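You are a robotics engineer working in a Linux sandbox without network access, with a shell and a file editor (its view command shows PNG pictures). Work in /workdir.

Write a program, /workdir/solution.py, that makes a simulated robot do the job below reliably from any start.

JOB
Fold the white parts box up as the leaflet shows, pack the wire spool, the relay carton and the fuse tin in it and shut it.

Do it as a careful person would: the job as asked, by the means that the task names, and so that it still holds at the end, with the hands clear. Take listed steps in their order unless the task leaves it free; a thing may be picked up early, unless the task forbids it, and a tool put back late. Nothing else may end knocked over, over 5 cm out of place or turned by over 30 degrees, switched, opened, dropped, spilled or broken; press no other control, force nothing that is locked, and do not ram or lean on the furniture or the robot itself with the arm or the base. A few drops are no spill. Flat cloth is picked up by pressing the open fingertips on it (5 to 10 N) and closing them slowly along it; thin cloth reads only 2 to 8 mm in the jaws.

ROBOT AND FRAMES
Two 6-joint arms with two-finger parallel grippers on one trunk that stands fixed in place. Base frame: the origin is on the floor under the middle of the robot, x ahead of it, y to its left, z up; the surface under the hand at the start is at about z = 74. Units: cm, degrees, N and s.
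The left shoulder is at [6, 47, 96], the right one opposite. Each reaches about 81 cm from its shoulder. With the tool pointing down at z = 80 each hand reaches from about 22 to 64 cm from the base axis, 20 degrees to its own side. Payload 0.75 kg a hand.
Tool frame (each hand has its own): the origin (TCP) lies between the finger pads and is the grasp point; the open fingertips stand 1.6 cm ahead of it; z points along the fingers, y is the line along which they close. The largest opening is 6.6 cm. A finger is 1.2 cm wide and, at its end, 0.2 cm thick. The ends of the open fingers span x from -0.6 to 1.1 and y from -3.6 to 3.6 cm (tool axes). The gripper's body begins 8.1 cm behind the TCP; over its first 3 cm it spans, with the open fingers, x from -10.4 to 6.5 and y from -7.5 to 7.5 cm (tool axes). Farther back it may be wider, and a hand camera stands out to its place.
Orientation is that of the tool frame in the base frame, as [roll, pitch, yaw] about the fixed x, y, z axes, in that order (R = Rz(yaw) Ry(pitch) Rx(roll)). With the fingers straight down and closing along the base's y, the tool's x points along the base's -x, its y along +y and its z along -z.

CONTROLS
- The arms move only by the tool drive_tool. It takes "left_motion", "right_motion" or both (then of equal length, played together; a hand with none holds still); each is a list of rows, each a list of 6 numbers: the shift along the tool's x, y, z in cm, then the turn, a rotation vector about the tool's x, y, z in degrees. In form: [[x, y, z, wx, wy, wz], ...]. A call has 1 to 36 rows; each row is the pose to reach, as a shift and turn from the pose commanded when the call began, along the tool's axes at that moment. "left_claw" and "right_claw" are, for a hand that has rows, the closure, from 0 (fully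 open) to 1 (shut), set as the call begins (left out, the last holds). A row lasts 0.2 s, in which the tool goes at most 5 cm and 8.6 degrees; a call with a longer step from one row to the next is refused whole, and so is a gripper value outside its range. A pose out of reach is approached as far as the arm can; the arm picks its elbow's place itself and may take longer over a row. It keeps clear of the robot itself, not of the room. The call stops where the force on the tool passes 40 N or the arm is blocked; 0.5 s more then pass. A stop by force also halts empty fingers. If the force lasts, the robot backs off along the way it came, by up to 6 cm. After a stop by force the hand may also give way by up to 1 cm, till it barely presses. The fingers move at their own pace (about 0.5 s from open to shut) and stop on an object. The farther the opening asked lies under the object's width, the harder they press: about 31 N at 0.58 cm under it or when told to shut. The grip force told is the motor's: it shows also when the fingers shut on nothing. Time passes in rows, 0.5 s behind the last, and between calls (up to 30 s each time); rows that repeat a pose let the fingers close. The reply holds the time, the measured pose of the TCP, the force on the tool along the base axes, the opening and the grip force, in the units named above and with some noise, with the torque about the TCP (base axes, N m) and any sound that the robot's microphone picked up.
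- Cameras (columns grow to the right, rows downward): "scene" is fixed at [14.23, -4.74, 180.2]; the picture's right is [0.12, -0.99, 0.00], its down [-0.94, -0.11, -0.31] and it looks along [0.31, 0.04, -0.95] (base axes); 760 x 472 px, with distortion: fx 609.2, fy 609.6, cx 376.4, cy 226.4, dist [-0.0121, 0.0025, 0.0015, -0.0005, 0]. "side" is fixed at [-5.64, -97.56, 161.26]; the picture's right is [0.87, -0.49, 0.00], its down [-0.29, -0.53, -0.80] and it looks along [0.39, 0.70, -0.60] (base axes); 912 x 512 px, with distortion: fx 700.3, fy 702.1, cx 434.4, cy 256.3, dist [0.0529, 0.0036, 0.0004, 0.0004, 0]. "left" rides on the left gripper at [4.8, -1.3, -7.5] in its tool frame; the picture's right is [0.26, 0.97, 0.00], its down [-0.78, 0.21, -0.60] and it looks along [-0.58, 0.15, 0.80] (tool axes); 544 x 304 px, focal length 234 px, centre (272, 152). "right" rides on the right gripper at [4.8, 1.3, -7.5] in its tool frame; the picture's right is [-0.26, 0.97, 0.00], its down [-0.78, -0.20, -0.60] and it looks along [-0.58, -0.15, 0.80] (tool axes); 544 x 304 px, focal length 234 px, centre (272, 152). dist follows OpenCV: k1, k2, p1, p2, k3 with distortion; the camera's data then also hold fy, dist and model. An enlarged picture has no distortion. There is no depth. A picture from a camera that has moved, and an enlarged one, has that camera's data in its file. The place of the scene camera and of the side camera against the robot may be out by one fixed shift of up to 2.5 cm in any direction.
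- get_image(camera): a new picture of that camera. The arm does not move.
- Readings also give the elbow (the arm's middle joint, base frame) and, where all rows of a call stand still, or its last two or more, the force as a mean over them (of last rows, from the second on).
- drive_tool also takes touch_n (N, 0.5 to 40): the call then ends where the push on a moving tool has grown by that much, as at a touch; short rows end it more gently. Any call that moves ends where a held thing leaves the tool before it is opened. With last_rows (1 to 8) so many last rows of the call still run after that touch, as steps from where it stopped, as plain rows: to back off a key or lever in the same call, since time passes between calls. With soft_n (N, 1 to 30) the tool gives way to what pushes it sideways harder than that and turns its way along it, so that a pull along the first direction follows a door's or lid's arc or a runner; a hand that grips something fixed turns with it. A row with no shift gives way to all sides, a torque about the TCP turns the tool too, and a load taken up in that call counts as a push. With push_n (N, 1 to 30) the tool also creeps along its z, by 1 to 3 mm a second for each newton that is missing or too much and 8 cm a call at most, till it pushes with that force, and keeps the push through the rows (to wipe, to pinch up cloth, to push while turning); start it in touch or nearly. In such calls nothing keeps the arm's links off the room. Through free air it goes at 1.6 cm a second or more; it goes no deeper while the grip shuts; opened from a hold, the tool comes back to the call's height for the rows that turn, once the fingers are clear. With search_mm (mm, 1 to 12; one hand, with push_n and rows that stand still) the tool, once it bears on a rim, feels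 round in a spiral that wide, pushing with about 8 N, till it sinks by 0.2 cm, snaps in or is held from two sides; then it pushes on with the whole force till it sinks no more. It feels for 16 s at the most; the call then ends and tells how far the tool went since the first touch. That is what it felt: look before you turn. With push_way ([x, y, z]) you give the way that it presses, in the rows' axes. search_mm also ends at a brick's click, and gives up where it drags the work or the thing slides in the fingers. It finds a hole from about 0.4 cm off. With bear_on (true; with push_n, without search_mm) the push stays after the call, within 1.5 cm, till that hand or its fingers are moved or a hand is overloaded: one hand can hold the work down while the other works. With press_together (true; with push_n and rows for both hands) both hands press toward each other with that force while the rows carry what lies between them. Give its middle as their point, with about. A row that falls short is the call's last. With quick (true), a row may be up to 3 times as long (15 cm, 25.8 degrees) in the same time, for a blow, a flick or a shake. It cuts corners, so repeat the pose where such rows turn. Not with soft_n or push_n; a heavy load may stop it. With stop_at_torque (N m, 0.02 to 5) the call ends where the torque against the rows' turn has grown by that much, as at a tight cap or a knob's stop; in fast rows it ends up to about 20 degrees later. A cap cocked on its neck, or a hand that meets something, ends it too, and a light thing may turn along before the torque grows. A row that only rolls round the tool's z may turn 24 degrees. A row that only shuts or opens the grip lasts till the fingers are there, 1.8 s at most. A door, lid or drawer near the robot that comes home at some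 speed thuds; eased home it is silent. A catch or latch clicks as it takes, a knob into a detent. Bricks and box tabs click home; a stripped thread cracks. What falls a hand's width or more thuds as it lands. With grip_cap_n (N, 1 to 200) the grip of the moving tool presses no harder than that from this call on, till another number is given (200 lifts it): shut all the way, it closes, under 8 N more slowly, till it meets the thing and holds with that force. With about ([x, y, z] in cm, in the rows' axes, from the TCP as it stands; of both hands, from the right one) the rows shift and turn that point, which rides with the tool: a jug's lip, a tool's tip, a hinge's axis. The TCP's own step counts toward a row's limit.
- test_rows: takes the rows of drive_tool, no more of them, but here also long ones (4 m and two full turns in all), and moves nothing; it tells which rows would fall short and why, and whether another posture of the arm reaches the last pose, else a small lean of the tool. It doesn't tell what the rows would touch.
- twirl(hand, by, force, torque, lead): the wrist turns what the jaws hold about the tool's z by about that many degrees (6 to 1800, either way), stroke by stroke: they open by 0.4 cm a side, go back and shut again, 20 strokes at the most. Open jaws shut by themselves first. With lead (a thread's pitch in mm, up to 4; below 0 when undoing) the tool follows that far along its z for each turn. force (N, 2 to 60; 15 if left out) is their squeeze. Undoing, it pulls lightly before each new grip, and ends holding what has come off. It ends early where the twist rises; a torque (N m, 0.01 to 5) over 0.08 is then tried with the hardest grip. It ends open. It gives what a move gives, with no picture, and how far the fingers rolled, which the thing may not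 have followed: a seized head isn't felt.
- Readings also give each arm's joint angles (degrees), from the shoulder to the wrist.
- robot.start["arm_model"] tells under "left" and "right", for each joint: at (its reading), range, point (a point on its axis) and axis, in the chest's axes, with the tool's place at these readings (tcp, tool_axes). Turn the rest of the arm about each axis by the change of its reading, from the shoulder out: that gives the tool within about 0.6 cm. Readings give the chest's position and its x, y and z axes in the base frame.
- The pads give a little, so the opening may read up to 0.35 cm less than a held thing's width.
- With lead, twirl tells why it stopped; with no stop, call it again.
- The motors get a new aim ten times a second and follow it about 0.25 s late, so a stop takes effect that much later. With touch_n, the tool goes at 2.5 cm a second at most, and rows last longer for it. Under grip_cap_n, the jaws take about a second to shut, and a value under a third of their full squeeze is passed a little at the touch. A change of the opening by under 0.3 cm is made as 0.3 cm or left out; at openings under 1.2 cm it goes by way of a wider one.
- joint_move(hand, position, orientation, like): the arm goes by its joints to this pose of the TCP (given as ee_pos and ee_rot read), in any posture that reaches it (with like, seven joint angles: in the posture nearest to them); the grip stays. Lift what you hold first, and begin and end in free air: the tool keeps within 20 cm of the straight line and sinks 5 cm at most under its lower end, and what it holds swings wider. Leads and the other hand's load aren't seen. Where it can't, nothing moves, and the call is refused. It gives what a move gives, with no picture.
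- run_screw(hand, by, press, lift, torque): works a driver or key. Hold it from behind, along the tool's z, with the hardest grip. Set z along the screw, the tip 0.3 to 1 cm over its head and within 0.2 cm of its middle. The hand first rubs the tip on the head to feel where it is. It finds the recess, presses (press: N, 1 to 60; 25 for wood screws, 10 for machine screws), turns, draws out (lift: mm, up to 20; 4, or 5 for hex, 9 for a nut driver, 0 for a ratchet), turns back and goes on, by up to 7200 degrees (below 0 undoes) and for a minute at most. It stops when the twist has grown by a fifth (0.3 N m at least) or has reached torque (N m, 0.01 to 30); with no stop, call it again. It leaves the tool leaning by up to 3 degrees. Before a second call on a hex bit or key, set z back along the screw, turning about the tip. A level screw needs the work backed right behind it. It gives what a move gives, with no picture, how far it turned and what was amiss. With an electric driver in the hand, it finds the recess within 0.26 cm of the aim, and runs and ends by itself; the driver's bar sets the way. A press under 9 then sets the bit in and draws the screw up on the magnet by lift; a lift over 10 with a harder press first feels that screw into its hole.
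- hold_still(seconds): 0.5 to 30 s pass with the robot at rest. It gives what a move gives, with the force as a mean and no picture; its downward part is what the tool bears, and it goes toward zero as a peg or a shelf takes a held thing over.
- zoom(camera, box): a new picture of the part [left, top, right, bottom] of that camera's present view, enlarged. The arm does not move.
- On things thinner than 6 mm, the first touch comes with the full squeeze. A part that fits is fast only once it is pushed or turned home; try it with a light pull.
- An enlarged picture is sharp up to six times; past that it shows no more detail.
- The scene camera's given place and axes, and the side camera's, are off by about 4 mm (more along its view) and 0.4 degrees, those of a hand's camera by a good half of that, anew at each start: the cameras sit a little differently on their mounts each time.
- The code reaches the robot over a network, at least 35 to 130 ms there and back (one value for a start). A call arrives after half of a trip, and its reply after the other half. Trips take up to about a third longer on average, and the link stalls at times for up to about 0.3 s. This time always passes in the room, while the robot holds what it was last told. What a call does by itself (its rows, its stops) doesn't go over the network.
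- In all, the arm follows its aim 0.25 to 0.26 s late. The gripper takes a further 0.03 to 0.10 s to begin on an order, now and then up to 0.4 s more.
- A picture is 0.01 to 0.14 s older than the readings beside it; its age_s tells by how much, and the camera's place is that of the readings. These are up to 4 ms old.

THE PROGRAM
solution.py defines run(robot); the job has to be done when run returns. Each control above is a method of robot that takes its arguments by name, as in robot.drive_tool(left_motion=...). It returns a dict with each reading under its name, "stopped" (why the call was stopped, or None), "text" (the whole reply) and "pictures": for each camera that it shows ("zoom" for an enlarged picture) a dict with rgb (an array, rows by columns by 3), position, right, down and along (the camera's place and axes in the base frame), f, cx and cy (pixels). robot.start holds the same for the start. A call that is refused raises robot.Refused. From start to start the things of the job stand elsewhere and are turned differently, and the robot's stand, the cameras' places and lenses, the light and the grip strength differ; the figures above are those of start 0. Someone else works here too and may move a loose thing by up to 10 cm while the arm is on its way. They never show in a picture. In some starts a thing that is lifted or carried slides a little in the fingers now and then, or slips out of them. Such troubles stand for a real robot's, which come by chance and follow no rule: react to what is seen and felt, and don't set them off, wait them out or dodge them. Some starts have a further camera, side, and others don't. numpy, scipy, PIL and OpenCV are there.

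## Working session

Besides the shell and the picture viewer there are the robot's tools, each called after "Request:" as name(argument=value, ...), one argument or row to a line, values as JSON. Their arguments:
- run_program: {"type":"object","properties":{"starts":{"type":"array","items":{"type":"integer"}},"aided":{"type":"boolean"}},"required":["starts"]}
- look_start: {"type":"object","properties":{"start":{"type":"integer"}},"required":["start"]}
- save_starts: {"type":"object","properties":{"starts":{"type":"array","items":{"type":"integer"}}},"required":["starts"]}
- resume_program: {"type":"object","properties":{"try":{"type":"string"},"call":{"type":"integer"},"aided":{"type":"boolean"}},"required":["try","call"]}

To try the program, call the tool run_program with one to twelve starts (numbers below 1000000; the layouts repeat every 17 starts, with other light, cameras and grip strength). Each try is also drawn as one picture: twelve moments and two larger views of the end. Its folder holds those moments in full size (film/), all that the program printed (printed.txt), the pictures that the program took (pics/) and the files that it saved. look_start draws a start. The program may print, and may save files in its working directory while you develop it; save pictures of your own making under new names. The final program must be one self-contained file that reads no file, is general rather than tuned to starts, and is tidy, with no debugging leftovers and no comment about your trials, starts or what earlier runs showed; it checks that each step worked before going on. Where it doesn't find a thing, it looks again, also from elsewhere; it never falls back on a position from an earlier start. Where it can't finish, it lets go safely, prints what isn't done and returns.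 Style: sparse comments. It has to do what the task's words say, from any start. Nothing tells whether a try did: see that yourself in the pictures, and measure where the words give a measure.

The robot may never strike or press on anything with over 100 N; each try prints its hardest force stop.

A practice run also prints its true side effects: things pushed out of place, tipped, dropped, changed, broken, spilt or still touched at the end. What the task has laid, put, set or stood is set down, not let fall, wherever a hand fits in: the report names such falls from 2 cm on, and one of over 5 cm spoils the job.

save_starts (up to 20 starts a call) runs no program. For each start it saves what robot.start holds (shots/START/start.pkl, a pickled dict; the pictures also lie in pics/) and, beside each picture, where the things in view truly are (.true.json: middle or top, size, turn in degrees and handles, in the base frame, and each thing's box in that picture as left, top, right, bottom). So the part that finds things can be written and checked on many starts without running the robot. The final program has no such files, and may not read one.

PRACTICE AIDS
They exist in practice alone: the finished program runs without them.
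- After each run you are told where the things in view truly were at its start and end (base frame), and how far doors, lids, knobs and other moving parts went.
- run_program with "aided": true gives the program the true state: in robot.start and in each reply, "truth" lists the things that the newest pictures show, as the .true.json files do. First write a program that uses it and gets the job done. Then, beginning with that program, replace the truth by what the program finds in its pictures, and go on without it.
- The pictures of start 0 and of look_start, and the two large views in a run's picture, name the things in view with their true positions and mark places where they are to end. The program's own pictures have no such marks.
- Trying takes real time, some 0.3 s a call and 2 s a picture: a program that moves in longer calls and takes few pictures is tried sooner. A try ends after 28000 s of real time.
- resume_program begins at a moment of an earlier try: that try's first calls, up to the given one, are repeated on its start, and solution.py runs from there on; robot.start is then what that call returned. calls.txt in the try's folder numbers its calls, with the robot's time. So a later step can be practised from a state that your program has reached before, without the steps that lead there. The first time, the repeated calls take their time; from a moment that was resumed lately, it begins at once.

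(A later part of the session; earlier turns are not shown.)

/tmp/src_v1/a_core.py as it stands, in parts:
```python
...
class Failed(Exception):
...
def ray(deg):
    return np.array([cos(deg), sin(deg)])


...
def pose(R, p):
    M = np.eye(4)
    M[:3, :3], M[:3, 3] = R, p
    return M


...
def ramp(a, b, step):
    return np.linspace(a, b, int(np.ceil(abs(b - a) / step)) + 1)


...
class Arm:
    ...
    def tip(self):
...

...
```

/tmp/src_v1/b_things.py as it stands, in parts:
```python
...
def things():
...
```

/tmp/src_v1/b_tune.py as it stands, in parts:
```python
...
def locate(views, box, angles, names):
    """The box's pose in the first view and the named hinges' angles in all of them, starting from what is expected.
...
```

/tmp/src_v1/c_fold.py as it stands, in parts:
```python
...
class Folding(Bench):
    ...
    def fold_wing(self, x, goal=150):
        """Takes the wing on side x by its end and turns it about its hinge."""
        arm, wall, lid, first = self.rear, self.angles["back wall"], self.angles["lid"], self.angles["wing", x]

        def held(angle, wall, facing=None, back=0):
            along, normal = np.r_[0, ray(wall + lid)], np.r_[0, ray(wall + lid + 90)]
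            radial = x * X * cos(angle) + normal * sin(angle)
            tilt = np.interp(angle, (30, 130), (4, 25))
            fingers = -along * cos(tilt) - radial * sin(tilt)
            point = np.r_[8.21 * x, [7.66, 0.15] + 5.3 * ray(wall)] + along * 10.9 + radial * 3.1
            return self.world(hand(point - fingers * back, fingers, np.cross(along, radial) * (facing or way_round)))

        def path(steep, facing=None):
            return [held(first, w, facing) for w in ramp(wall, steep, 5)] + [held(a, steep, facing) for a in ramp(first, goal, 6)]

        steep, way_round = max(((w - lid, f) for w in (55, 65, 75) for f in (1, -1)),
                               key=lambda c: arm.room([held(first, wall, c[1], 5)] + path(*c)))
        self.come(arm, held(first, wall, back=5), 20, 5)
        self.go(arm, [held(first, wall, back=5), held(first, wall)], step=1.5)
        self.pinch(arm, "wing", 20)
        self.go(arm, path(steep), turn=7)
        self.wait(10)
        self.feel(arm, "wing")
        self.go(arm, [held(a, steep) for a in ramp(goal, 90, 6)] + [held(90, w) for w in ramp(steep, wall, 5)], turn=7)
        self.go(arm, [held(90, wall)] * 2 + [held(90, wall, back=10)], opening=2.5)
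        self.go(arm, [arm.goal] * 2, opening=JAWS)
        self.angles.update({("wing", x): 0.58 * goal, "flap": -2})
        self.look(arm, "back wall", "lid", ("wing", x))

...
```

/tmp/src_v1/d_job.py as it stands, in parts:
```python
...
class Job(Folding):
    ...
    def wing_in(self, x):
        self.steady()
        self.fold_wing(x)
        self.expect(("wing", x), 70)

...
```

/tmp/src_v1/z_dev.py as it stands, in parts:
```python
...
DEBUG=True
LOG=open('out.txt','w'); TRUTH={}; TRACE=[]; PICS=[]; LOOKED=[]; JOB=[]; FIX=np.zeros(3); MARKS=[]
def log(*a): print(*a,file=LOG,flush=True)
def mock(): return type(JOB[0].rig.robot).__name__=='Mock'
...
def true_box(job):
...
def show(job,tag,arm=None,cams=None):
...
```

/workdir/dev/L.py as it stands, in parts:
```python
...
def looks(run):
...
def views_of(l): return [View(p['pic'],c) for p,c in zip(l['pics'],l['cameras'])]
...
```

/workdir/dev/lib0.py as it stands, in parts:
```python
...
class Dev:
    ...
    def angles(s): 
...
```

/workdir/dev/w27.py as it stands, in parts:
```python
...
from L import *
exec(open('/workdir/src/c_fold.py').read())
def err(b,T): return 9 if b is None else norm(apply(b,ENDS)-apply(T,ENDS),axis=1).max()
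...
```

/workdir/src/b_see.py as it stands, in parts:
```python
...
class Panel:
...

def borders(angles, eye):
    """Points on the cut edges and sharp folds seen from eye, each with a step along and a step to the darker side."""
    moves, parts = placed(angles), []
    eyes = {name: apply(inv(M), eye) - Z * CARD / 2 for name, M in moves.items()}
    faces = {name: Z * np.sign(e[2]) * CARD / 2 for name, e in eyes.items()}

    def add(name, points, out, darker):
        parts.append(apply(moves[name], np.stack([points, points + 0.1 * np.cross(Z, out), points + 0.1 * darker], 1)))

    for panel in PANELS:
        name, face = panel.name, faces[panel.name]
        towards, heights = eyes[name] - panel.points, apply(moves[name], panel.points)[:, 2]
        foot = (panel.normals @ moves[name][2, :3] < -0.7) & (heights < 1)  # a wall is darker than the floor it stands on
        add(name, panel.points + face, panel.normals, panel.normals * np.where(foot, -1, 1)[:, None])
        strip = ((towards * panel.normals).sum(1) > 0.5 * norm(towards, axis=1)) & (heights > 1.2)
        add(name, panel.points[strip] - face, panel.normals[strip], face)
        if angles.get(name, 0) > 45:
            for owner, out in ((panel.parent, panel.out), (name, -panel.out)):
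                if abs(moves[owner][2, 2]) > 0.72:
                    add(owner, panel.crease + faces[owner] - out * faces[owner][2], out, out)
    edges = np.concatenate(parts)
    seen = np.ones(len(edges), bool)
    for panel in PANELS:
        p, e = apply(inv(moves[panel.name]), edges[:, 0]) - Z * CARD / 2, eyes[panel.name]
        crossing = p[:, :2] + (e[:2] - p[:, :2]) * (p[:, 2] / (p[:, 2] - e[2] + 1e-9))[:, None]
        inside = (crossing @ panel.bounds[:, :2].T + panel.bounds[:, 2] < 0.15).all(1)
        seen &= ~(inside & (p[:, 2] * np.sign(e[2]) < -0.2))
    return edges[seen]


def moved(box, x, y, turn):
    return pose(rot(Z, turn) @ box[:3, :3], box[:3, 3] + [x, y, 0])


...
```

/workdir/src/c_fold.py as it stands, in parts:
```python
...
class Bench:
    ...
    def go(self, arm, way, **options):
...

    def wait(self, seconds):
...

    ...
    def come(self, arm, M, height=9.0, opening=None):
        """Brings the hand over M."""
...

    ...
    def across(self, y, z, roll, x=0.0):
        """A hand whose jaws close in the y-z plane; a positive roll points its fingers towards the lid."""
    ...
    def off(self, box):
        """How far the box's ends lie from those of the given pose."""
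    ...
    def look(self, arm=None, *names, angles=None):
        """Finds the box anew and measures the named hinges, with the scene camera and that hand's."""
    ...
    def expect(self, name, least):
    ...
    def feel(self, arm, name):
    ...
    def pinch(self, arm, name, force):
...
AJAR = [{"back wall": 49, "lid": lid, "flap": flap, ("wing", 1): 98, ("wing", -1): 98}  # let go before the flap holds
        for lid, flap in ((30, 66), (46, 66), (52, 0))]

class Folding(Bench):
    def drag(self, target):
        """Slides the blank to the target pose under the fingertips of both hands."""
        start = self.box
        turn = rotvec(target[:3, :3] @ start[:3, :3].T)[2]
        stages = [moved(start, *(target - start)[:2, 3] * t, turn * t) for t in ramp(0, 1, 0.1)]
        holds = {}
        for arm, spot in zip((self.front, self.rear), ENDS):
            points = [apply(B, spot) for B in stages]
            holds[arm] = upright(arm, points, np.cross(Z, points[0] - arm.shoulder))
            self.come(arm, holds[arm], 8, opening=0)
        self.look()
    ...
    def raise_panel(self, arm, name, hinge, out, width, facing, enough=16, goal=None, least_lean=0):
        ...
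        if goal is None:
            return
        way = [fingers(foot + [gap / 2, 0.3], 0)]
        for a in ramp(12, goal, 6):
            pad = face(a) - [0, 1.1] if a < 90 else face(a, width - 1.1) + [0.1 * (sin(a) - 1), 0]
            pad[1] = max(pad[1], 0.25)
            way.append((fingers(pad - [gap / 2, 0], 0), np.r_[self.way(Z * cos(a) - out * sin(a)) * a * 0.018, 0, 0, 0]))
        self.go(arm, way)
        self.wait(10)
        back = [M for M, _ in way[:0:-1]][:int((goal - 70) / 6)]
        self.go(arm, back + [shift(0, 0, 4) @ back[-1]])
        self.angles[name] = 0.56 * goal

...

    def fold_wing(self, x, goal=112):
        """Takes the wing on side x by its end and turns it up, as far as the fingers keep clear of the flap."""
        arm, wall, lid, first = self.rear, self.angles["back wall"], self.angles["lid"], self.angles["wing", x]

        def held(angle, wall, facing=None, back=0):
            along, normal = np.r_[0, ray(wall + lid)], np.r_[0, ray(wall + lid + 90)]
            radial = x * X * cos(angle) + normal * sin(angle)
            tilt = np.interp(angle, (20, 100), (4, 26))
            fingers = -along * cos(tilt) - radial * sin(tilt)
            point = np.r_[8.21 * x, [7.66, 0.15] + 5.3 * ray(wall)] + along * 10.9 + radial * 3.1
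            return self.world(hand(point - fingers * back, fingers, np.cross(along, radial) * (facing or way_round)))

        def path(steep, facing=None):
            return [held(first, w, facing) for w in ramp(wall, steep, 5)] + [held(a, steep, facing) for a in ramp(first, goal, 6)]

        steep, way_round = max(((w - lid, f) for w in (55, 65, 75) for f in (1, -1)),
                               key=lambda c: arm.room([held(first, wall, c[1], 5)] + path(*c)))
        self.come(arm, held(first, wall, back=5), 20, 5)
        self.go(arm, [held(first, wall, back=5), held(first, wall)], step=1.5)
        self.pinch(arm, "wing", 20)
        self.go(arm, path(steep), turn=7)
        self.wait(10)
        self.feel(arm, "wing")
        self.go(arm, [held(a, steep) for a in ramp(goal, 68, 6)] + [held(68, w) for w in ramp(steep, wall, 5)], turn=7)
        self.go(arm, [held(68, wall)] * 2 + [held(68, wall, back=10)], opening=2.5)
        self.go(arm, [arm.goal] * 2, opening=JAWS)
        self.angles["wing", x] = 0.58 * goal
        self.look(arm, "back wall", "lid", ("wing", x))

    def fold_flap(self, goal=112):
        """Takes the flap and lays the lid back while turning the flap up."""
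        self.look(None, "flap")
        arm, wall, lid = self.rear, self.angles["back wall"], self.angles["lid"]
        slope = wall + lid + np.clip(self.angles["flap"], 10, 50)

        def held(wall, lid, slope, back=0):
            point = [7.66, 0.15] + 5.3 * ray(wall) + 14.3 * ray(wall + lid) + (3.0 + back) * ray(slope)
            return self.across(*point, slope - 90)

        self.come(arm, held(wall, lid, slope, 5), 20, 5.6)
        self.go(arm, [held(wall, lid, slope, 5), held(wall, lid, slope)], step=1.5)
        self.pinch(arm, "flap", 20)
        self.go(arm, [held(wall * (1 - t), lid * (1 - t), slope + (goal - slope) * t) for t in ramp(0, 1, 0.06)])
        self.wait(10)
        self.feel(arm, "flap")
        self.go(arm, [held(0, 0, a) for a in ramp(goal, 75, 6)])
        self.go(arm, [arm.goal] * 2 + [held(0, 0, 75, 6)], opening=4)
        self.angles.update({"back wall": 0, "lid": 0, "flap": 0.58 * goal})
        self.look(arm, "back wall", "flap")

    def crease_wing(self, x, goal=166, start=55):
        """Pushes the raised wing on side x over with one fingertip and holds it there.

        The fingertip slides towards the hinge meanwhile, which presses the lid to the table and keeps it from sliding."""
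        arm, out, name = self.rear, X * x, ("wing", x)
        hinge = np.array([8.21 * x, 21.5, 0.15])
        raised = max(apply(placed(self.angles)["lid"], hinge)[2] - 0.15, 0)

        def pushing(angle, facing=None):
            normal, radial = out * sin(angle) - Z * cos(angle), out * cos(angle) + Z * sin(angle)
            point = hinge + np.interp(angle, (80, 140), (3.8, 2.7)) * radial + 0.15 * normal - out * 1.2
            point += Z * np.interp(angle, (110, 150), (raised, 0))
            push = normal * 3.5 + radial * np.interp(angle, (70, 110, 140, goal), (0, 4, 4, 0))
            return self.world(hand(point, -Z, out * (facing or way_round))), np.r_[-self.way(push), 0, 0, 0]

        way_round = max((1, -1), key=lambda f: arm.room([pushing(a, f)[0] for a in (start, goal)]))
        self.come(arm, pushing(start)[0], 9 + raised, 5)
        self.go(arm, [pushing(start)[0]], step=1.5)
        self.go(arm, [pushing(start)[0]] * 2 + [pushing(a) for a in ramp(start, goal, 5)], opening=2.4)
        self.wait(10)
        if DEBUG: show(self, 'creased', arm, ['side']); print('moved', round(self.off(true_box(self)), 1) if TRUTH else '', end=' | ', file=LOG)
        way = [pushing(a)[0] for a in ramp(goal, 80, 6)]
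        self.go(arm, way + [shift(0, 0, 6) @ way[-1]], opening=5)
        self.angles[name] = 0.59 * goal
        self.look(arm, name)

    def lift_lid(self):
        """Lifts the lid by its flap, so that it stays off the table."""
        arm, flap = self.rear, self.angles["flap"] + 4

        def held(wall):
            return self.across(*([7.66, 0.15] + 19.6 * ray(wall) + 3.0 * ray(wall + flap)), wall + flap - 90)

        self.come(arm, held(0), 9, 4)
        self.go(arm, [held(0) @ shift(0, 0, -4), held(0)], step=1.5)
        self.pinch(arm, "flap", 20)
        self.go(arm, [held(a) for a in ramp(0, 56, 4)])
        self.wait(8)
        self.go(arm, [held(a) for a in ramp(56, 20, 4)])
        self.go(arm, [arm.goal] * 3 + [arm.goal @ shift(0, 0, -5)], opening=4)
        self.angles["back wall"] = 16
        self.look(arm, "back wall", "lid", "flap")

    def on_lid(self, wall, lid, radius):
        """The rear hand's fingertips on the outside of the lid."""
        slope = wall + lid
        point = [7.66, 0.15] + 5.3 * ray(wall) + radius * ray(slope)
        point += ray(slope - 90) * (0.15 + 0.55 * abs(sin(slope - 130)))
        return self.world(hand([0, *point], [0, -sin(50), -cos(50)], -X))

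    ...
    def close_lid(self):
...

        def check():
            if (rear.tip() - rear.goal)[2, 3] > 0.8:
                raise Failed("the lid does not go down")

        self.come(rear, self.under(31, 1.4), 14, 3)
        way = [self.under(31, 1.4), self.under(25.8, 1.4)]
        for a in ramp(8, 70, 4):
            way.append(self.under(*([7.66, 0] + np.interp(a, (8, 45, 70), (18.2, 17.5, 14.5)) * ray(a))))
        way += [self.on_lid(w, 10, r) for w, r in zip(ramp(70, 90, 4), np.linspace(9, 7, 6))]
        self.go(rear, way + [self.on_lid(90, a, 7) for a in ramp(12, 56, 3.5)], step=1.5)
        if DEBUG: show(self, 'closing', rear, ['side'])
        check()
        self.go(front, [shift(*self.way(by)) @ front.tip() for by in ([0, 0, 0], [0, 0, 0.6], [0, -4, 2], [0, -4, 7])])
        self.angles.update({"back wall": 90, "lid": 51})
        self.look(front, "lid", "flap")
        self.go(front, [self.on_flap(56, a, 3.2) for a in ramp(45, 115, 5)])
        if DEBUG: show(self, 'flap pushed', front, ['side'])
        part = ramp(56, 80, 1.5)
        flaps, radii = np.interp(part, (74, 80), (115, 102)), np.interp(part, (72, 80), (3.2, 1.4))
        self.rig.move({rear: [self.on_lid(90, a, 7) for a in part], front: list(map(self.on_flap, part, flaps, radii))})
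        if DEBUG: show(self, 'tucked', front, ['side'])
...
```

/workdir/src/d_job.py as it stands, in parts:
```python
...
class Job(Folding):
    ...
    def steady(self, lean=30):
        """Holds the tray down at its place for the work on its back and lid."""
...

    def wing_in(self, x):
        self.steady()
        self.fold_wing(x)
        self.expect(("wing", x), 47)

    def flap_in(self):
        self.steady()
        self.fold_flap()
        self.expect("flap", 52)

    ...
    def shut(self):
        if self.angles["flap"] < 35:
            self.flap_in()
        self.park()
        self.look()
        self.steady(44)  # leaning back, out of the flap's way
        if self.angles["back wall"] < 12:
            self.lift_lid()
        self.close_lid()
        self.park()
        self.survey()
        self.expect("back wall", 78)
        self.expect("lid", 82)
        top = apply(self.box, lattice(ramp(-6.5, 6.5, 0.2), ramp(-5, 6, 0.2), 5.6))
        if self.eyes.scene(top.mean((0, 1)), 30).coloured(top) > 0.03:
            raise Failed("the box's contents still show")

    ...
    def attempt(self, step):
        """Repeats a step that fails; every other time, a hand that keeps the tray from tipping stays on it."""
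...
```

Request:
resume_program(
  try="066_start76",
  call=404,
  aided=true,
)

```text
start 76: the program ran to its end; ended at 1190 s after 118 calls; force stops 0; side effects: parcel roll is still touched; picture: runs/067_start76/film.png
truly, at the start (base frame, cm): white parts box middle [38.9, 2.6, 74.1], turned -152.0 degrees; wire spool middle [32.5, 34.1, 74.9], turned 35.0 degrees; white parts box inside top [39.0, 2.4, 74.3], turned -152.0 degrees; relay carton middle [34.8, -32.6, 74.9], turned -77.0 degrees; fuse tin middle [46.2, -38.2, 74.8], turned -31.0 degrees; white parts box right lid wing middle [39.6, -20.3, 74.1], turned to 0.0 degrees (shut 90.0, open 0.0); white parts box lid middle [48.4, -15.1, 74.1], turned to 0.0 degrees (shut 90.0, open 0.0); white parts box front wall middle [34.0, 11.7, 74.1], turned to -0.0 degrees (shut 90.0, open 0.0); white parts box wall top middle [32.6, 14.3, 74.1], turned to -0.0 degrees (shut 90.0, open 0.0); white parts box right back ear middle [33.8, -11.8, 74.1], turned to 0.0 degrees (shut 90.0, open 0.0); white parts box inner wall middle [31.2, 16.9, 74.1], turned to -0.0 degrees (shut 90.0, open 0.0); white parts box lid flap middle [52.8, -23.4, 74.1], turned to 0.0 degrees (shut 90.0, open 0.0); white parts box back wall middle [43.8, -6.5, 74.1], turned to -0.0 degrees (shut 90.0, open 0.0); white parts box right front ear middle [24.1, 6.3, 74.1], turned to -0.0 degrees (shut 90.0, open 0.0); white parts box left front ear middle [44.0, 17.0, 74.1], turned to -0.0 degrees (shut 90.0, open 0.0); white parts box right side middle [28.9, -2.8, 74.1], turned to -0.0 degrees (shut 90.0, open 0.0)
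truly, at the end (base frame, cm): white parts box middle [36.0, -2.8, 74.1], turned 180.0 degrees; wire spool middle [32.5, 34.1, 74.9], turned 35.0 degrees; white parts box inside top [36.0, -2.9, 74.3], turned 180.0 degrees; relay carton middle [57.5, -46.6, 74.9], turned -30.0 degrees; fuse tin middle [47.4, -46.8, 74.8], turned -30.0 degrees; white parts box wall top middle [36.0, 4.6, 79.5], turned to 81.9 degrees (shut 90.0, open 0.0); white parts box front wall middle [36.0, 4.9, 76.8], turned to 89.5 degrees (shut 90.0, open 0.0); white parts box inner wall middle [36.0, 4.2, 76.9], turned to 97.3 degrees (shut 90.0, open 0.0); white parts box right front ear middle [30.3, 4.6, 76.8], turned to 89.6 degrees (shut 90.0, open 0.0); white parts box left front ear middle [41.8, 4.5, 76.9], turned to 89.6 degrees (shut 90.0, open 0.0); white parts box right lid wing middle [27.9, -23.1, 76.6], turned to 98.5 degrees (shut 90.0, open 0.0); white parts box right side middle [27.3, -2.7, 76.8], turned to 89.2 degrees (shut 90.0, open 0.0); white parts box left side middle [44.7, -2.8, 76.8], turned to 88.8 degrees (shut 90.0, open 0.0); white parts box lid flap middle [35.8, -30.9, 76.9], turned to 64.2 degrees (shut 90.0, open 0.0); white parts box lid middle [35.8, -22.9, 74.6], turned to -0.4 degrees (shut 90.0, open 0.0); white parts box right back ear middle [30.2, -10.1, 76.8], turned to 89.5 degrees (shut 90.0, open 0.0)
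truly, parts that move: white parts box right lid wing turns from 90 (shut) to 0 (open) degrees: 0 at the start, -0.1 to 164.7 on the way, 98.5 at the end; white parts box lid turns from 90 (shut) to 0 (open) degrees: 0 at the start, -2.2 to 14.1 on the way, -0.4 at the end; white parts box front wall turns from 90 (shut) to 0 (open) degrees: -0 at the start, -0.3 to 90.5 on the way, 89.5 at the end; white parts box wall top turns from 90 (shut) to 0 (open) degrees: -0 at the start, -1.1 to 89.2 on the way, 81.9 at the end; white parts box right back ear turns from 90 (shut) to 0 (open) degrees: 0 at the start, -29.8 to 151.4 on the way, 89.5 at the end; white parts box inner wall turns from 90 (shut) to 0 (open) degrees: -0 at the start, -0 to 125.2 on the way, 97.3 at the end; white parts box lid flap turns from 90 (shut) to 0 (open) degrees: 0 at the start, 0 to 111 on the way, 64.2 at the end; white parts box back wall turns from 90 (shut) to 0 (open) degrees: -0 at the start, -1.1 to 42.5 on the way, -0 at the end
Trying again: the box moved under the hand.
Trying again: the box moved under the hand.
Trying again: the box moved under the hand.
Trying again: the wing is folded by only 88 degrees.
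```

Request:
resume_program(
  try="066_start85",
  call=364,
  aided=true,
)

```text
start 85: the program ran to its end; ended at 1185 s after 140 calls; force stops 0; side effects: none; picture: runs/068_start85/film.png
truly, at the start (base frame, cm): white parts box middle [47.7, 7.3, 74.1], turned 158.0 degrees; wire spool middle [60.3, 39.2, 74.9], turned 27.0 degrees; white parts box inside top [47.6, 7.1, 74.3], turned 158.0 degrees; relay carton middle [25.0, -30.1, 74.9], turned -153.0 degrees; fuse tin middle [49.5, -42.2, 74.8], turned 130.0 degrees; white parts box right side middle [37.2, 11.6, 74.1], turned to -0.0 degrees (shut 90.0, open 0.0); white parts box right front ear middle [41.1, 21.1, 74.1], turned to -0.0 degrees (shut 90.0, open 0.0); white parts box right back ear middle [33.3, 2.1, 74.1], turned to 0.0 degrees (shut 90.0, open 0.0); white parts box front wall middle [51.6, 16.9, 74.1], turned to -0.0 degrees (shut 90.0, open 0.0); white parts box lid flap middle [36.5, -20.0, 74.1], turned to 0.0 degrees (shut 90.0, open 0.0); white parts box back wall middle [43.7, -2.2, 74.1], turned to -0.0 degrees (shut 90.0, open 0.0); white parts box lid middle [40.0, -11.3, 74.1], turned to 0.0 degrees (shut 90.0, open 0.0); white parts box wall top middle [52.7, 19.6, 74.1], turned to -0.0 degrees (shut 90.0, open 0.0); white parts box inner wall middle [53.8, 22.3, 74.1], turned to -0.0 degrees (shut 90.0, open 0.0); white parts box left lid wing middle [49.4, -15.5, 74.1], turned to 0.0 degrees (shut 90.0, open 0.0); white parts box right lid wing middle [30.4, -7.7, 74.1], turned to 0.0 degrees (shut 90.0, open 0.0)
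truly, at the end (base frame, cm): white parts box middle [34.3, -2.0, 74.1], turned 174.0 degrees; wire spool middle [60.3, 39.2, 74.9], turned 27.0 degrees; white parts box inside top [34.3, -2.2, 74.3], turned 174.0 degrees; relay carton middle [57.7, -46.9, 74.9], turned -30.0 degrees; fuse tin middle [49.5, -42.2, 74.8], turned 130.0 degrees; white parts box lid flap middle [31.4, -29.6, 78.9], turned to 64.5 degrees (shut 90.0, open 0.0); white parts box right lid wing middle [23.2, -21.0, 77.7], turned to 64.7 degrees (shut 90.0, open 0.0); white parts box lid middle [32.2, -21.9, 75.9], turned to -0.7 degrees (shut 90.0, open 0.0); white parts box left lid wing middle [41.2, -22.9, 77.7], turned to 65.2 degrees (shut 90.0, open 0.0)
truly, parts that move: white parts box right side turns from 90 (shut) to 0 (open) degrees: -0 at the start, -0 to 149.3 on the way, 88.9 at the end; white parts box right front ear turns from 90 (shut) to 0 (open) degrees: -0 at the start, -38.5 to 147.7 on the way, 89.6 at the end; white parts box right back ear turns from 90 (shut) to 0 (open) degrees: 0 at the start, -38.4 to 152.1 on the way, 89.6 at the end; white parts box front wall turns from 90 (shut) to 0 (open) degrees: -0 at the start, -0.3 to 90.6 on the way, 89.5 at the end; white parts box lid flap turns from 90 (shut) to 0 (open) degrees: 0 at the start, 0 to 111.6 on the way, 64.5 at the end; white parts box back wall turns from 90 (shut) to 0 (open) degrees: -0 at the start, -1.2 to 42.6 on the way, 8.3 at the end; white parts box lid turns from 90 (shut) to 0 (open) degrees: 0 at the start, -2.8 to 13.7 on the way, -0.7 at the end; white parts box wall top turns from 90 (shut) to 0 (open) degrees: -0 at the start, -0.9 to 89.8 on the way, 80.7 at the end
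Trying again: the box moved under the hand.
Trying again: the box moved under the hand.
Trying again: the box moved under the hand.
Trying again: the box moved under the hand.
Trying again: the box moved under the hand.
the box moved under the hand
```

```bash
cd /workdir; dev/o 067; dev/o 068
```

```text
#### 067_start76

[13 wings creased n0 t0] 4 creased: s+=89 s-=89 fe+=90 be-=90 fw=90 wt=86 iw=93 w+=65 w-=86 flap=65 e[ 0.1 0.5 -0.2] F[-3 2 2] op 2.33 | moved 2.8 | 9:s75 w-62 | RETRY 9 the box moved under the hand
14:s77 bw1 lid1 w+65 w-62 flap62 | 18 creased: e[ 0.1 0.5 -0.4] F[-3 0 3] op 2.44 | moved 2.7 | 23:s67 w-108(65)BAD | RETRY 23 the box moved under the hand
33:s67 bw5 lid1 w+65 flap62 | 39:s66 | 46 creased: wt=84 iw=95 w-=84 e[ 0.1 0.5 -0.5] F[-3 1 1] op 2.44 | moved 2.8 | 51:s75 w-68 | RETRY 51 the box moved under the hand
56:s73 bw6 lid0 w+65 w-65 flap62 | 63:s75 e0.4 | 70 creased: w-=149 e[-0.3 0.3 0.1] F[-3 -0 9] op 2.52 | moved 0.6 | 75:s74 e0.4 w-88 | RETRY 75 the wing is folded by only 88 degrees
85:s76 bw6 lid1 w+65 flap62 | 91:s74 | 98 creased: wt=82 iw=97 w-=170 e[ 0.1 0.3 -0.3] F[-2 2 4] op 2.44 | moved 0.2 | 103:s72 w-102 | 
[14 wings creased n103 t1156] 107 creased: fe-=90 be+=90 w+=165 w-=102 e[ 0.2 -0.2 -0.1] F[3 1 4] op 2.48 | moved 0.5 | 112:s65 e0.4 w+98 | 
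DONE 112 1188.2
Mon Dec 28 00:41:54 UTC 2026
#### 068_start85

[13 wings creased n0 t0] 4 creased: s+=89 s-=89 be-=90 fw=90 wt=86 iw=93 w+=65 w-=84 flap=65 e[ 0 0.5 -0.4] F[-2 1 1] op 2.45 | moved 2.7 | 9:s64 w-62 | RETRY 9 the box moved under the hand
14:s65 bw3 lid0 w+62 w-62 flap62 | 18 creased: w-=87 e[-0.1 0.3 -0.2] F[-3 0 2] op 2.45 | moved 2.4 | 23:s64 w-62 | RETRY 23 the box moved under the hand
33:s74 bw6 lid1 w+62 w-62 flap62 | 39:s68 | 46 creased: wt=84 iw=95 w-=84 e[ 0.1 0.4 -0.3] F[-3 2 2] op 2.44 | moved 2.5 | 51:s61 e0.4 w-65 | RETRY 51 the box moved under the hand
56:s69 e0.4 bw5 lid1 w+62 w-65 flap62 | 63:s68 | 70 creased: w-=87 e[-0.1 0.4 -0.3] F[-4 1 2] op 2.45 | moved 2.4 | 75:s64 w-65 | RETRY 75 the box moved under the hand
85:s75 bw9 lid-2 w+62 w-65 flap62 | 91:s70 | 98 creased: wt=82 iw=97 w-=85 e[ 0.1 0.3 -0.3] F[-3 1 3] op 2.5 | moved 2.5 | 103:s56R4 w-65 | RETRY 103 the box moved under the hand
108:s66 bw4 lid-2 w+62 w-65 flap62 | 115:s70 | 122 creased: w-=88 e[-0 0.4 -0.2] F[-3 0 2] op 2.44 | moved 2.6 | 127:s64 w-62 | RETRY 127 the box moved under the hand
FAILED the box moved under the hand
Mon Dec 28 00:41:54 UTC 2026
```

```bash
cd /workdir/dev; cat > w28.py <<'E'
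"""final surveys: support of each guess"""
from L import *
import L
exec(open('/workdir/src/c_fold.py').read())
if sys.argv[1]=='old':
    s=open('/tmp/src_v1/b_see.py').read(); exec(s[s.index('def borders'):s.index('def moved')],L.__dict__)
for a in sys.argv[2:]:
    run,n=a.split(':'); l=[l for l in looks(run) if n=='' or l['n']==int(n)][-1]; v=views_of(l)[0]; out=''
    for g in [{}]+AJAR:
        s,b,A=locate([v],l['box'],{**l['angles'],**g},l['names']); out+=f" | s{s:.2f}"+(f" bw{A['back wall']:.0f} lid{A['lid']:.0f} d{norm(b-l['true_box']):.1f}" if A else '')
    print(sys.argv[1],run,l['n'],out,flush=True)
E
export OMP_NUM_THREADS=1 OPENBLAS_NUM_THREADS=1
A="066_start81:554 066_start81: 066_start82: 066_start78: 066_start85: 066_start86: 065_start81:"
time (python3 w28.py old $A > /tmp/a.txt & python3 w28.py new $A > /tmp/b.txt; wait); cat /tmp/a.txt /tmp/b.txt
```

```text
old 066_start81 554  | s0.57 bw91 lid94 d0.2 | s0.65 bw90 lid88 d0.3 | s0.61 bw91 lid87 d0.3 | s0.57 bw90 lid89 d0.2
old 066_start81 586  | s0.50 bw91 lid93 d0.3 | s0.57 bw90 lid93 d0.3 | s0.56 bw91 lid95 d0.4 | s0.58 bw90 lid89 d0.3
old 066_start82 507  | s0.59 bw89 lid89 d0.2 | s0.45 bw86 lid78 d1.0 | s0.48 bw74 lid90 d1.0 | s0.60 bw89 lid90 d0.2
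old 066_start78 488  | s0.49 bw86 lid93 d0.2 | s0.00 | s0.00 | s0.00
old 066_start85 497  | s0.68 bw87 lid94 d0.1 | s0.50 bw74 lid97 d0.1 | s0.54 bw62 lid96 d0.2 | s0.59 bw89 lid90 d0.1
old 066_start86 525  | s0.61 bw87 lid92 d0.2 | s0.48 bw89 lid8 d0.2 | s0.50 bw61 lid97 d0.1 | s0.53 bw87 lid92 d0.2
old 065_start81 518  | s0.59 bw90 lid93 d0.1 | s0.62 bw90 lid95 d0.2 | s0.61 bw91 lid94 d0.4 | s0.63 bw90 lid89 d0.3
new 066_start81 554  | s0.57 bw87 lid91 d0.0 | s0.38 bw64 lid31 d0.4 | s0.57 bw80 lid46 d0.3 | s0.65 bw89 lid38 d0.3
new 066_start81 586  | s0.64 bw87 lid92 d0.2 | s0.44 bw65 lid29 d0.4 | s0.39 bw52 lid47 d0.4 | s0.59 bw90 lid89 d0.3
new 066_start82 507  | s0.58 bw89 lid89 d0.2 | s0.38 bw83 lid97 d0.1 | s0.38 bw70 lid95 d0.3 | s0.60 bw89 lid90 d0.2
new 066_start78 488  | s0.52 bw88 lid91 d0.1 | s0.00 | s0.00 | s0.00
new 066_start85 497  | s0.66 bw87 lid93 d0.1 | s0.49 bw74 lid97 d0.1 | s0.54 bw62 lid96 d0.2 | s0.59 bw89 lid90 d0.1
new 066_start86 525  | s0.62 bw88 lid91 d0.2 | s0.42 bw73 lid97 d0.2 | s0.45 bw61 lid97 d0.1 | s0.55 bw88 lid91 d0.2
new 065_start81 518  | s0.53 bw87 lid92 d0.1 | s0.59 bw89 lid93 d0.3 | s0.38 bw56 lid42 d0.4 | s0.60 bw89 lid90 d0.3
real	2m58.586s
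user	5m21.866s
sys	0m1.583s
```

```bash
cd /workdir; python3 - <<'E'
def sub(f,a,b):
    s=open(f).read(); assert s.count(a)==1,(f,a,s.count(a)); open(f,'w').write(s.replace(a,b))
def between(s,a,b): return s[s.index(a):s.index(b)]
C='src/c_fold.py'; D='src/d_job.py'
old=open('/tmp/src_v1/c_fold.py').read(); new=open(C).read()
wing=between(old,'    def fold_wing','    def fold_flap').replace('''self.angles.update({("wing", x): 0.58 * goal, "flap": -2})''','''self.angles["wing", x] = 0.58 * goal''')
crease=between(old,'    def crease_wing','    def lift_lid').replace('''        self.wait(10)
''','''        self.wait(10)
        if DEBUG: show(self, 'creased', arm, ['scene']); print('moved', round(self.off(true_box(self)), 1) if TRUTH else '', end=' | ', file=LOG)
''')
lead='''    def lead_flap(self, goal, seconds, last):
        """Takes the flap, brings back wall, lid and flap to the goal's angles for a while and lets go at the last ones."""
        arm, names = self.rear, ("back wall", "lid", "flap")
        first = np.array([self.angles[name] for name in names], float)
        if first[0] > 12:  # a raised flap may be seen edge on, so its angle is doubtful
            first[2] = np.clip(first[2], 8, 50)

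        def held(angles, back=0):
            wall, lid, flap = np.cumsum(angles)
            return self.across(*([7.66, 0.15] + 5.3 * ray(wall) + 14.3 * ray(lid) + (3.0 + back) * ray(flap)), flap - 90)

        def way(a, b):
            return [held(angles) for angles in np.linspace(a, b, 14)]

        self.come(arm, held(first, 5), 20, 5.4)
        self.go(arm, [held(first, 5), held(first)], step=1.5)
        self.pinch(arm, "flap", 20)
        self.go(arm, way(first, goal))
        self.wait(seconds)
        if DEBUG: show(self, 'led', arm, ['scene'])
        self.feel(arm, "flap")
        self.go(arm, way(goal, last))
        self.go(arm, [arm.goal] * 3 + [held(last, 6)], opening=4)
        self.angles.update(zip(names, last))
        self.look(arm, *names)

'''
i=new.index('    def fold_wing'); j=new.index('    def on_lid')
new=new[:i]+lead+wing+crease+new[j:]
open(C,'w').write(new)
sub(C,'''        def check():
            if (rear.tip() - rear.goal)[2, 3] > 0.8:
                raise Failed("the lid does not go down")
''','''        def check():
            if (rear.tip() - rear.goal)[2, 3] > 0.8:
                raise Failed("the lid does not go down")
''')
sub(D,'''    def wing_in(self, x):''','''    def flap_straight(self):
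        """Takes the flap out of the way of the fingers that fold the wings."""
        self.steady()
        wall, lid = self.angles["back wall"], self.angles["lid"]
        self.lead_flap((62 - lid, lid, -24), 3, (wall, lid, 0))
        if self.angles["flap"] > 25:
            raise Failed("the flap is not straight")

    def wing_in(self, x):''')
sub(D,'self.expect(("wing", x), 47)','self.expect(("wing", x), 70)')
sub(D,"        self.fold_flap()\n","        self.lead_flap((0, 0, 112), 10, (0, 0, 68))\n")
sub(D,"            self.lift_lid()\n","            flap = self.angles[\"flap\"]\n            self.lead_flap((56, 0, flap), 8, (18, 0, flap))  # so that the lid stays off the table\n")
E
grep -n "def shut" -A22 src/d_job.py; grep -n "def steps" -A12 src/d_job.py; grep -n "fold_flap\|lift_lid" -r src dev/mock*.py; cat dev/mock_more.py
```

```text
299:    def shut(self):
300-        if self.angles["flap"] < 35:
301-            self.flap_in()
302-        self.park()
303-        self.look()
304-        self.steady(44)  # leaning back, out of the flap's way
305-        if self.angles["back wall"] < 12:
306-            flap = self.angles["flap"]
307-            self.lead_flap((56, 0, flap), 8, (18, 0, flap))  # so that the lid stays off the table
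308-        self.close_lid()
309-        self.park()
310-        self.survey()
311-        self.expect("back wall", 78)
312-        self.expect("lid", 82)
313-        top = apply(self.box, lattice(ramp(-6.5, 6.5, 0.2), ramp(-5, 6, 0.2), 5.6))
314-        if self.eyes.scene(top.mean((0, 1)), 30).coloured(top) > 0.03:
315-            raise Failed("the box's contents still show")
316-
317-    def steps(self):
318-        return ([("finding the box", self.calibrate), ("making room", self.clear)] +
319-                [("sides up", partial(self.side_up, x)) for x in (-1, 1)] +
320-                [("front ears in", partial(self.front_ear_in, x)) for x in (1, -1)] +
321-                [("front wall up and locked", self.front_wall_up)] +
317:    def steps(self):
318-        return ([("finding the box", self.calibrate), ("making room", self.clear)] +
319-                [("sides up", partial(self.side_up, x)) for x in (-1, 1)] +
320-                [("front ears in", partial(self.front_ear_in, x)) for x in (1, -1)] +
321-                [("front wall up and locked", self.front_wall_up)] +
322-                [("back ears in", partial(self.back_ear_in, x)) for x in (-1, 1)] +
323-                [("back wall up", self.back_wall_up)] +
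324-                [("wings in", partial(self.wing_in, x)) for x in (-1, 1)] + [("flap in", self.flap_in)] +
325-                [("wings creased", partial(self.wing_past_upright, x)) for x in (-1, 1)] +
326-                [(f"{thing.name} packed", partial(self.pack, thing)) for thing in self.things] +
327-                [("lid shut", self.shut)])
328-
329-    def withdraw(self, arms):
```

```bash
cd /workdir; python3 - <<'E'
def sub(f,a,b):
    s=open(f).read(); assert s.count(a)==1,(f,a,s.count(a)); open(f,'w').write(s.replace(a,b))
C='src/c_fold.py'; D='src/d_job.py'; T='src/b_tune.py'
sub(C,'''        self.angles.update(zip(names, last))
        self.look(arm, *names)
''','''        self.angles.update(zip(names, last))
        self.look(arm, "back wall", "flap")
''')
sub(C,'''        self.go(rear, way + [self.on_lid(90, a, 7) for a in ramp(12, 56, 3.5)], step=1.5)
        if DEBUG: show(self, 'closing', rear, ['side'])
        check()
''','''        self.wings_doubtful = True
        self.go(rear, way + [self.on_lid(90, a, 7) for a in ramp(12, 56, 3.5)], step=1.5)
        if DEBUG: show(self, 'closing', rear, ['side'])
        check()
        self.wings_doubtful = False
''')
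sub(C,'''class Folding(Bench):
''','''class Folding(Bench):
    wings_doubtful = False  # the lid stuck where its wings enter the tray

''')
sub(D,'''    def shut(self):
        if self.angles["flap"] < 35:
            self.flap_in()
''','''    def shut(self):
        if self.wings_doubtful:
            self.angles.update({("wing", x): 85 for x in (-1, 1)})
            for _, step in self.lid_steps():
                self.attempt(step)
            self.wings_doubtful = False
        if self.angles["flap"] < 35:
            self.flap_in()
''')
sub(D,'''    def steps(self):
''','''    def lid_steps(self):
        return ([("wings in", self.flap_straight)] + [("wings in", partial(self.wing_in, x)) for x in (-1, 1)] +
                [("flap in", self.flap_in)] + [("wings creased", partial(self.wing_past_upright, x)) for x in (-1, 1)])

    def steps(self):
''')
sub(D,'''                [("back wall up", self.back_wall_up)] +
                [("wings in", partial(self.wing_in, x)) for x in (-1, 1)] + [("flap in", self.flap_in)] +
                [("wings creased", partial(self.wing_past_upright, x)) for x in (-1, 1)] +
''','''                [("back wall up", self.back_wall_up)] + self.lid_steps() +
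''')
E
cat > src/y_state.py <<'E'
STATE=[]
_fold,_crease,_expect=Job.fold_wing,Job.crease_wing,Job.expect; _SEEN=set()
def _spoil(self): return len(_SEEN)<3 and (int(self.rig.robot.start['left_ee_pos'][0]*100)%3==0 if not mock() else True)
def _f(self,x):
    if x==-1 and _spoil(self) and 'f' not in _SEEN: _SEEN.add('f'); log('SPOILED'); _fold(self,x,122); self.angles['wing',x]=72
    else: _fold(self,x)
def _c(self,x):
    if x==-1 and 'f' in _SEEN and 'c' not in _SEEN:
        _SEEN.add('c'); self.angles['wing',x]=90
    else: _crease(self,x)
Job.fold_wing,Job.crease_wing=_f,_c
E
python3 - <<'E'
import pickle,glob
for s in (80,82,78,70,76,81,85,86,83,84):
    f=glob.glob(f'/workdir/runs/06[56]_start{s}/trace.pkl')
    import json
    print(s,f[-1:] )
E
head -3 runs/066_start76/calls.txt; ls shots
```

```text
80 ['/workdir/runs/065_start80/trace.pkl']
82 ['/workdir/runs/065_start82/trace.pkl']
78 ['/workdir/runs/066_start78/trace.pkl']
70 ['/workdir/runs/065_start70/trace.pkl']
76 ['/workdir/runs/065_start76/trace.pkl']
81 ['/workdir/runs/066_start81/trace.pkl']
85 ['/workdir/runs/066_start85/trace.pkl']
86 ['/workdir/runs/066_start86/trace.pkl']
83 ['/workdir/runs/065_start83/trace.pkl']
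84 ['/workdir/runs/065_start84/trace.pkl']
1 1.8 s joint_move
2 3.5 s joint_move
3 3.6 s get_image
0
1
10
11
12
13
14
15
16
2
3
4
5
6
7
8
9
```

```bash
cd /workdir; cat > src/y_state.py <<'E'
STATE=[]
_fold,_crease,_shut=Job.fold_wing,Job.crease_wing,Job.shut; _SEEN=set()
def _spoil(self): return not mock() and any(t['name']=='white parts box' and round(t['yaw']) in (-152,14,158) for t in self.rig.robot.start.get('truth') or [])
def _f(self,x):
    if x==-1 and _spoil(self) and 'f' not in _SEEN: _SEEN.add('f'); log('SPOILED'); _fold(self,x,122); self.angles['wing',x]=72
    else: _fold(self,x)
def _c(self,x):
    if x==-1 and 'f' in _SEEN and 'c' not in _SEEN: _SEEN.add('c'); self.angles['wing',x]=90
    else: _crease(self,x)
def _s(self):
    if mock(): self.wings_doubtful=True; self.angles.update({'back wall':46,'lid':17} if self.things[0].pose[0,3]*100%2<1 else {'back wall':57,'lid':0})
    _shut(self)
Job.fold_wing,Job.crease_wing,Job.shut=_f,_c,_s
E
dev/mk; export OMP_NUM_THREADS=1 OPENBLAS_NUM_THREADS=1; time dev/mockall | grep -v SURVEY
```

```text
0 calls 380 time 1167 {}
1 calls 391 time 1195 {'table:back_wall_up/raise_back': 0}
2 calls 393 time 1188 {'leaflet:pack/carry/approach/come': -0.6, 'leaflet:pack/set_aside/carry/approach/come': -1.1, 'leaflet:pack/set_aside/carry': -3.4}
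3 calls 402 time 1219 {}
4 calls 402 time 1216 {'table:back_wall_up/raise_back': 0}
5 calls 393 time 1200 {'leaflet:pack/carry/approach/come': -2.2, 'leaflet:pack/set_aside/carry/approach/come': -4.2, 'leaflet:pack/set_aside/carry': -6.3}
6 calls 402 time 1227 {'table:back_wall_up/raise_back': 0}
7 calls 383 time 1171 {'table:back_wall_up/raise_back': 0, 'leaflet:pack/carry/approach/come': -1.6, 'leaflet:pack/set_aside/carry/approach/come': -2.5, 'leaflet:pack/set_aside/carry': -4.0}
8 calls 390 time 1183 {'table:back_wall_up/raise_back': 0}
9 calls 390 time 1190 {}
10 calls 390 time 1188 {}
11 calls 379 time 1162 {}
12 calls 402 time 1215 {'table:back_wall_up/raise_back': 0}
13 calls 403 time 1230 {'table:back_wall_up/raise_back': 0}
14 calls 390 time 1182 {}
15 calls 390 time 1180 {}
16 calls 390 time 1194 {'table:back_wall_up/raise_back': 0}
real	2m49.622s
user	5m10.701s
sys	0m0.836s
```

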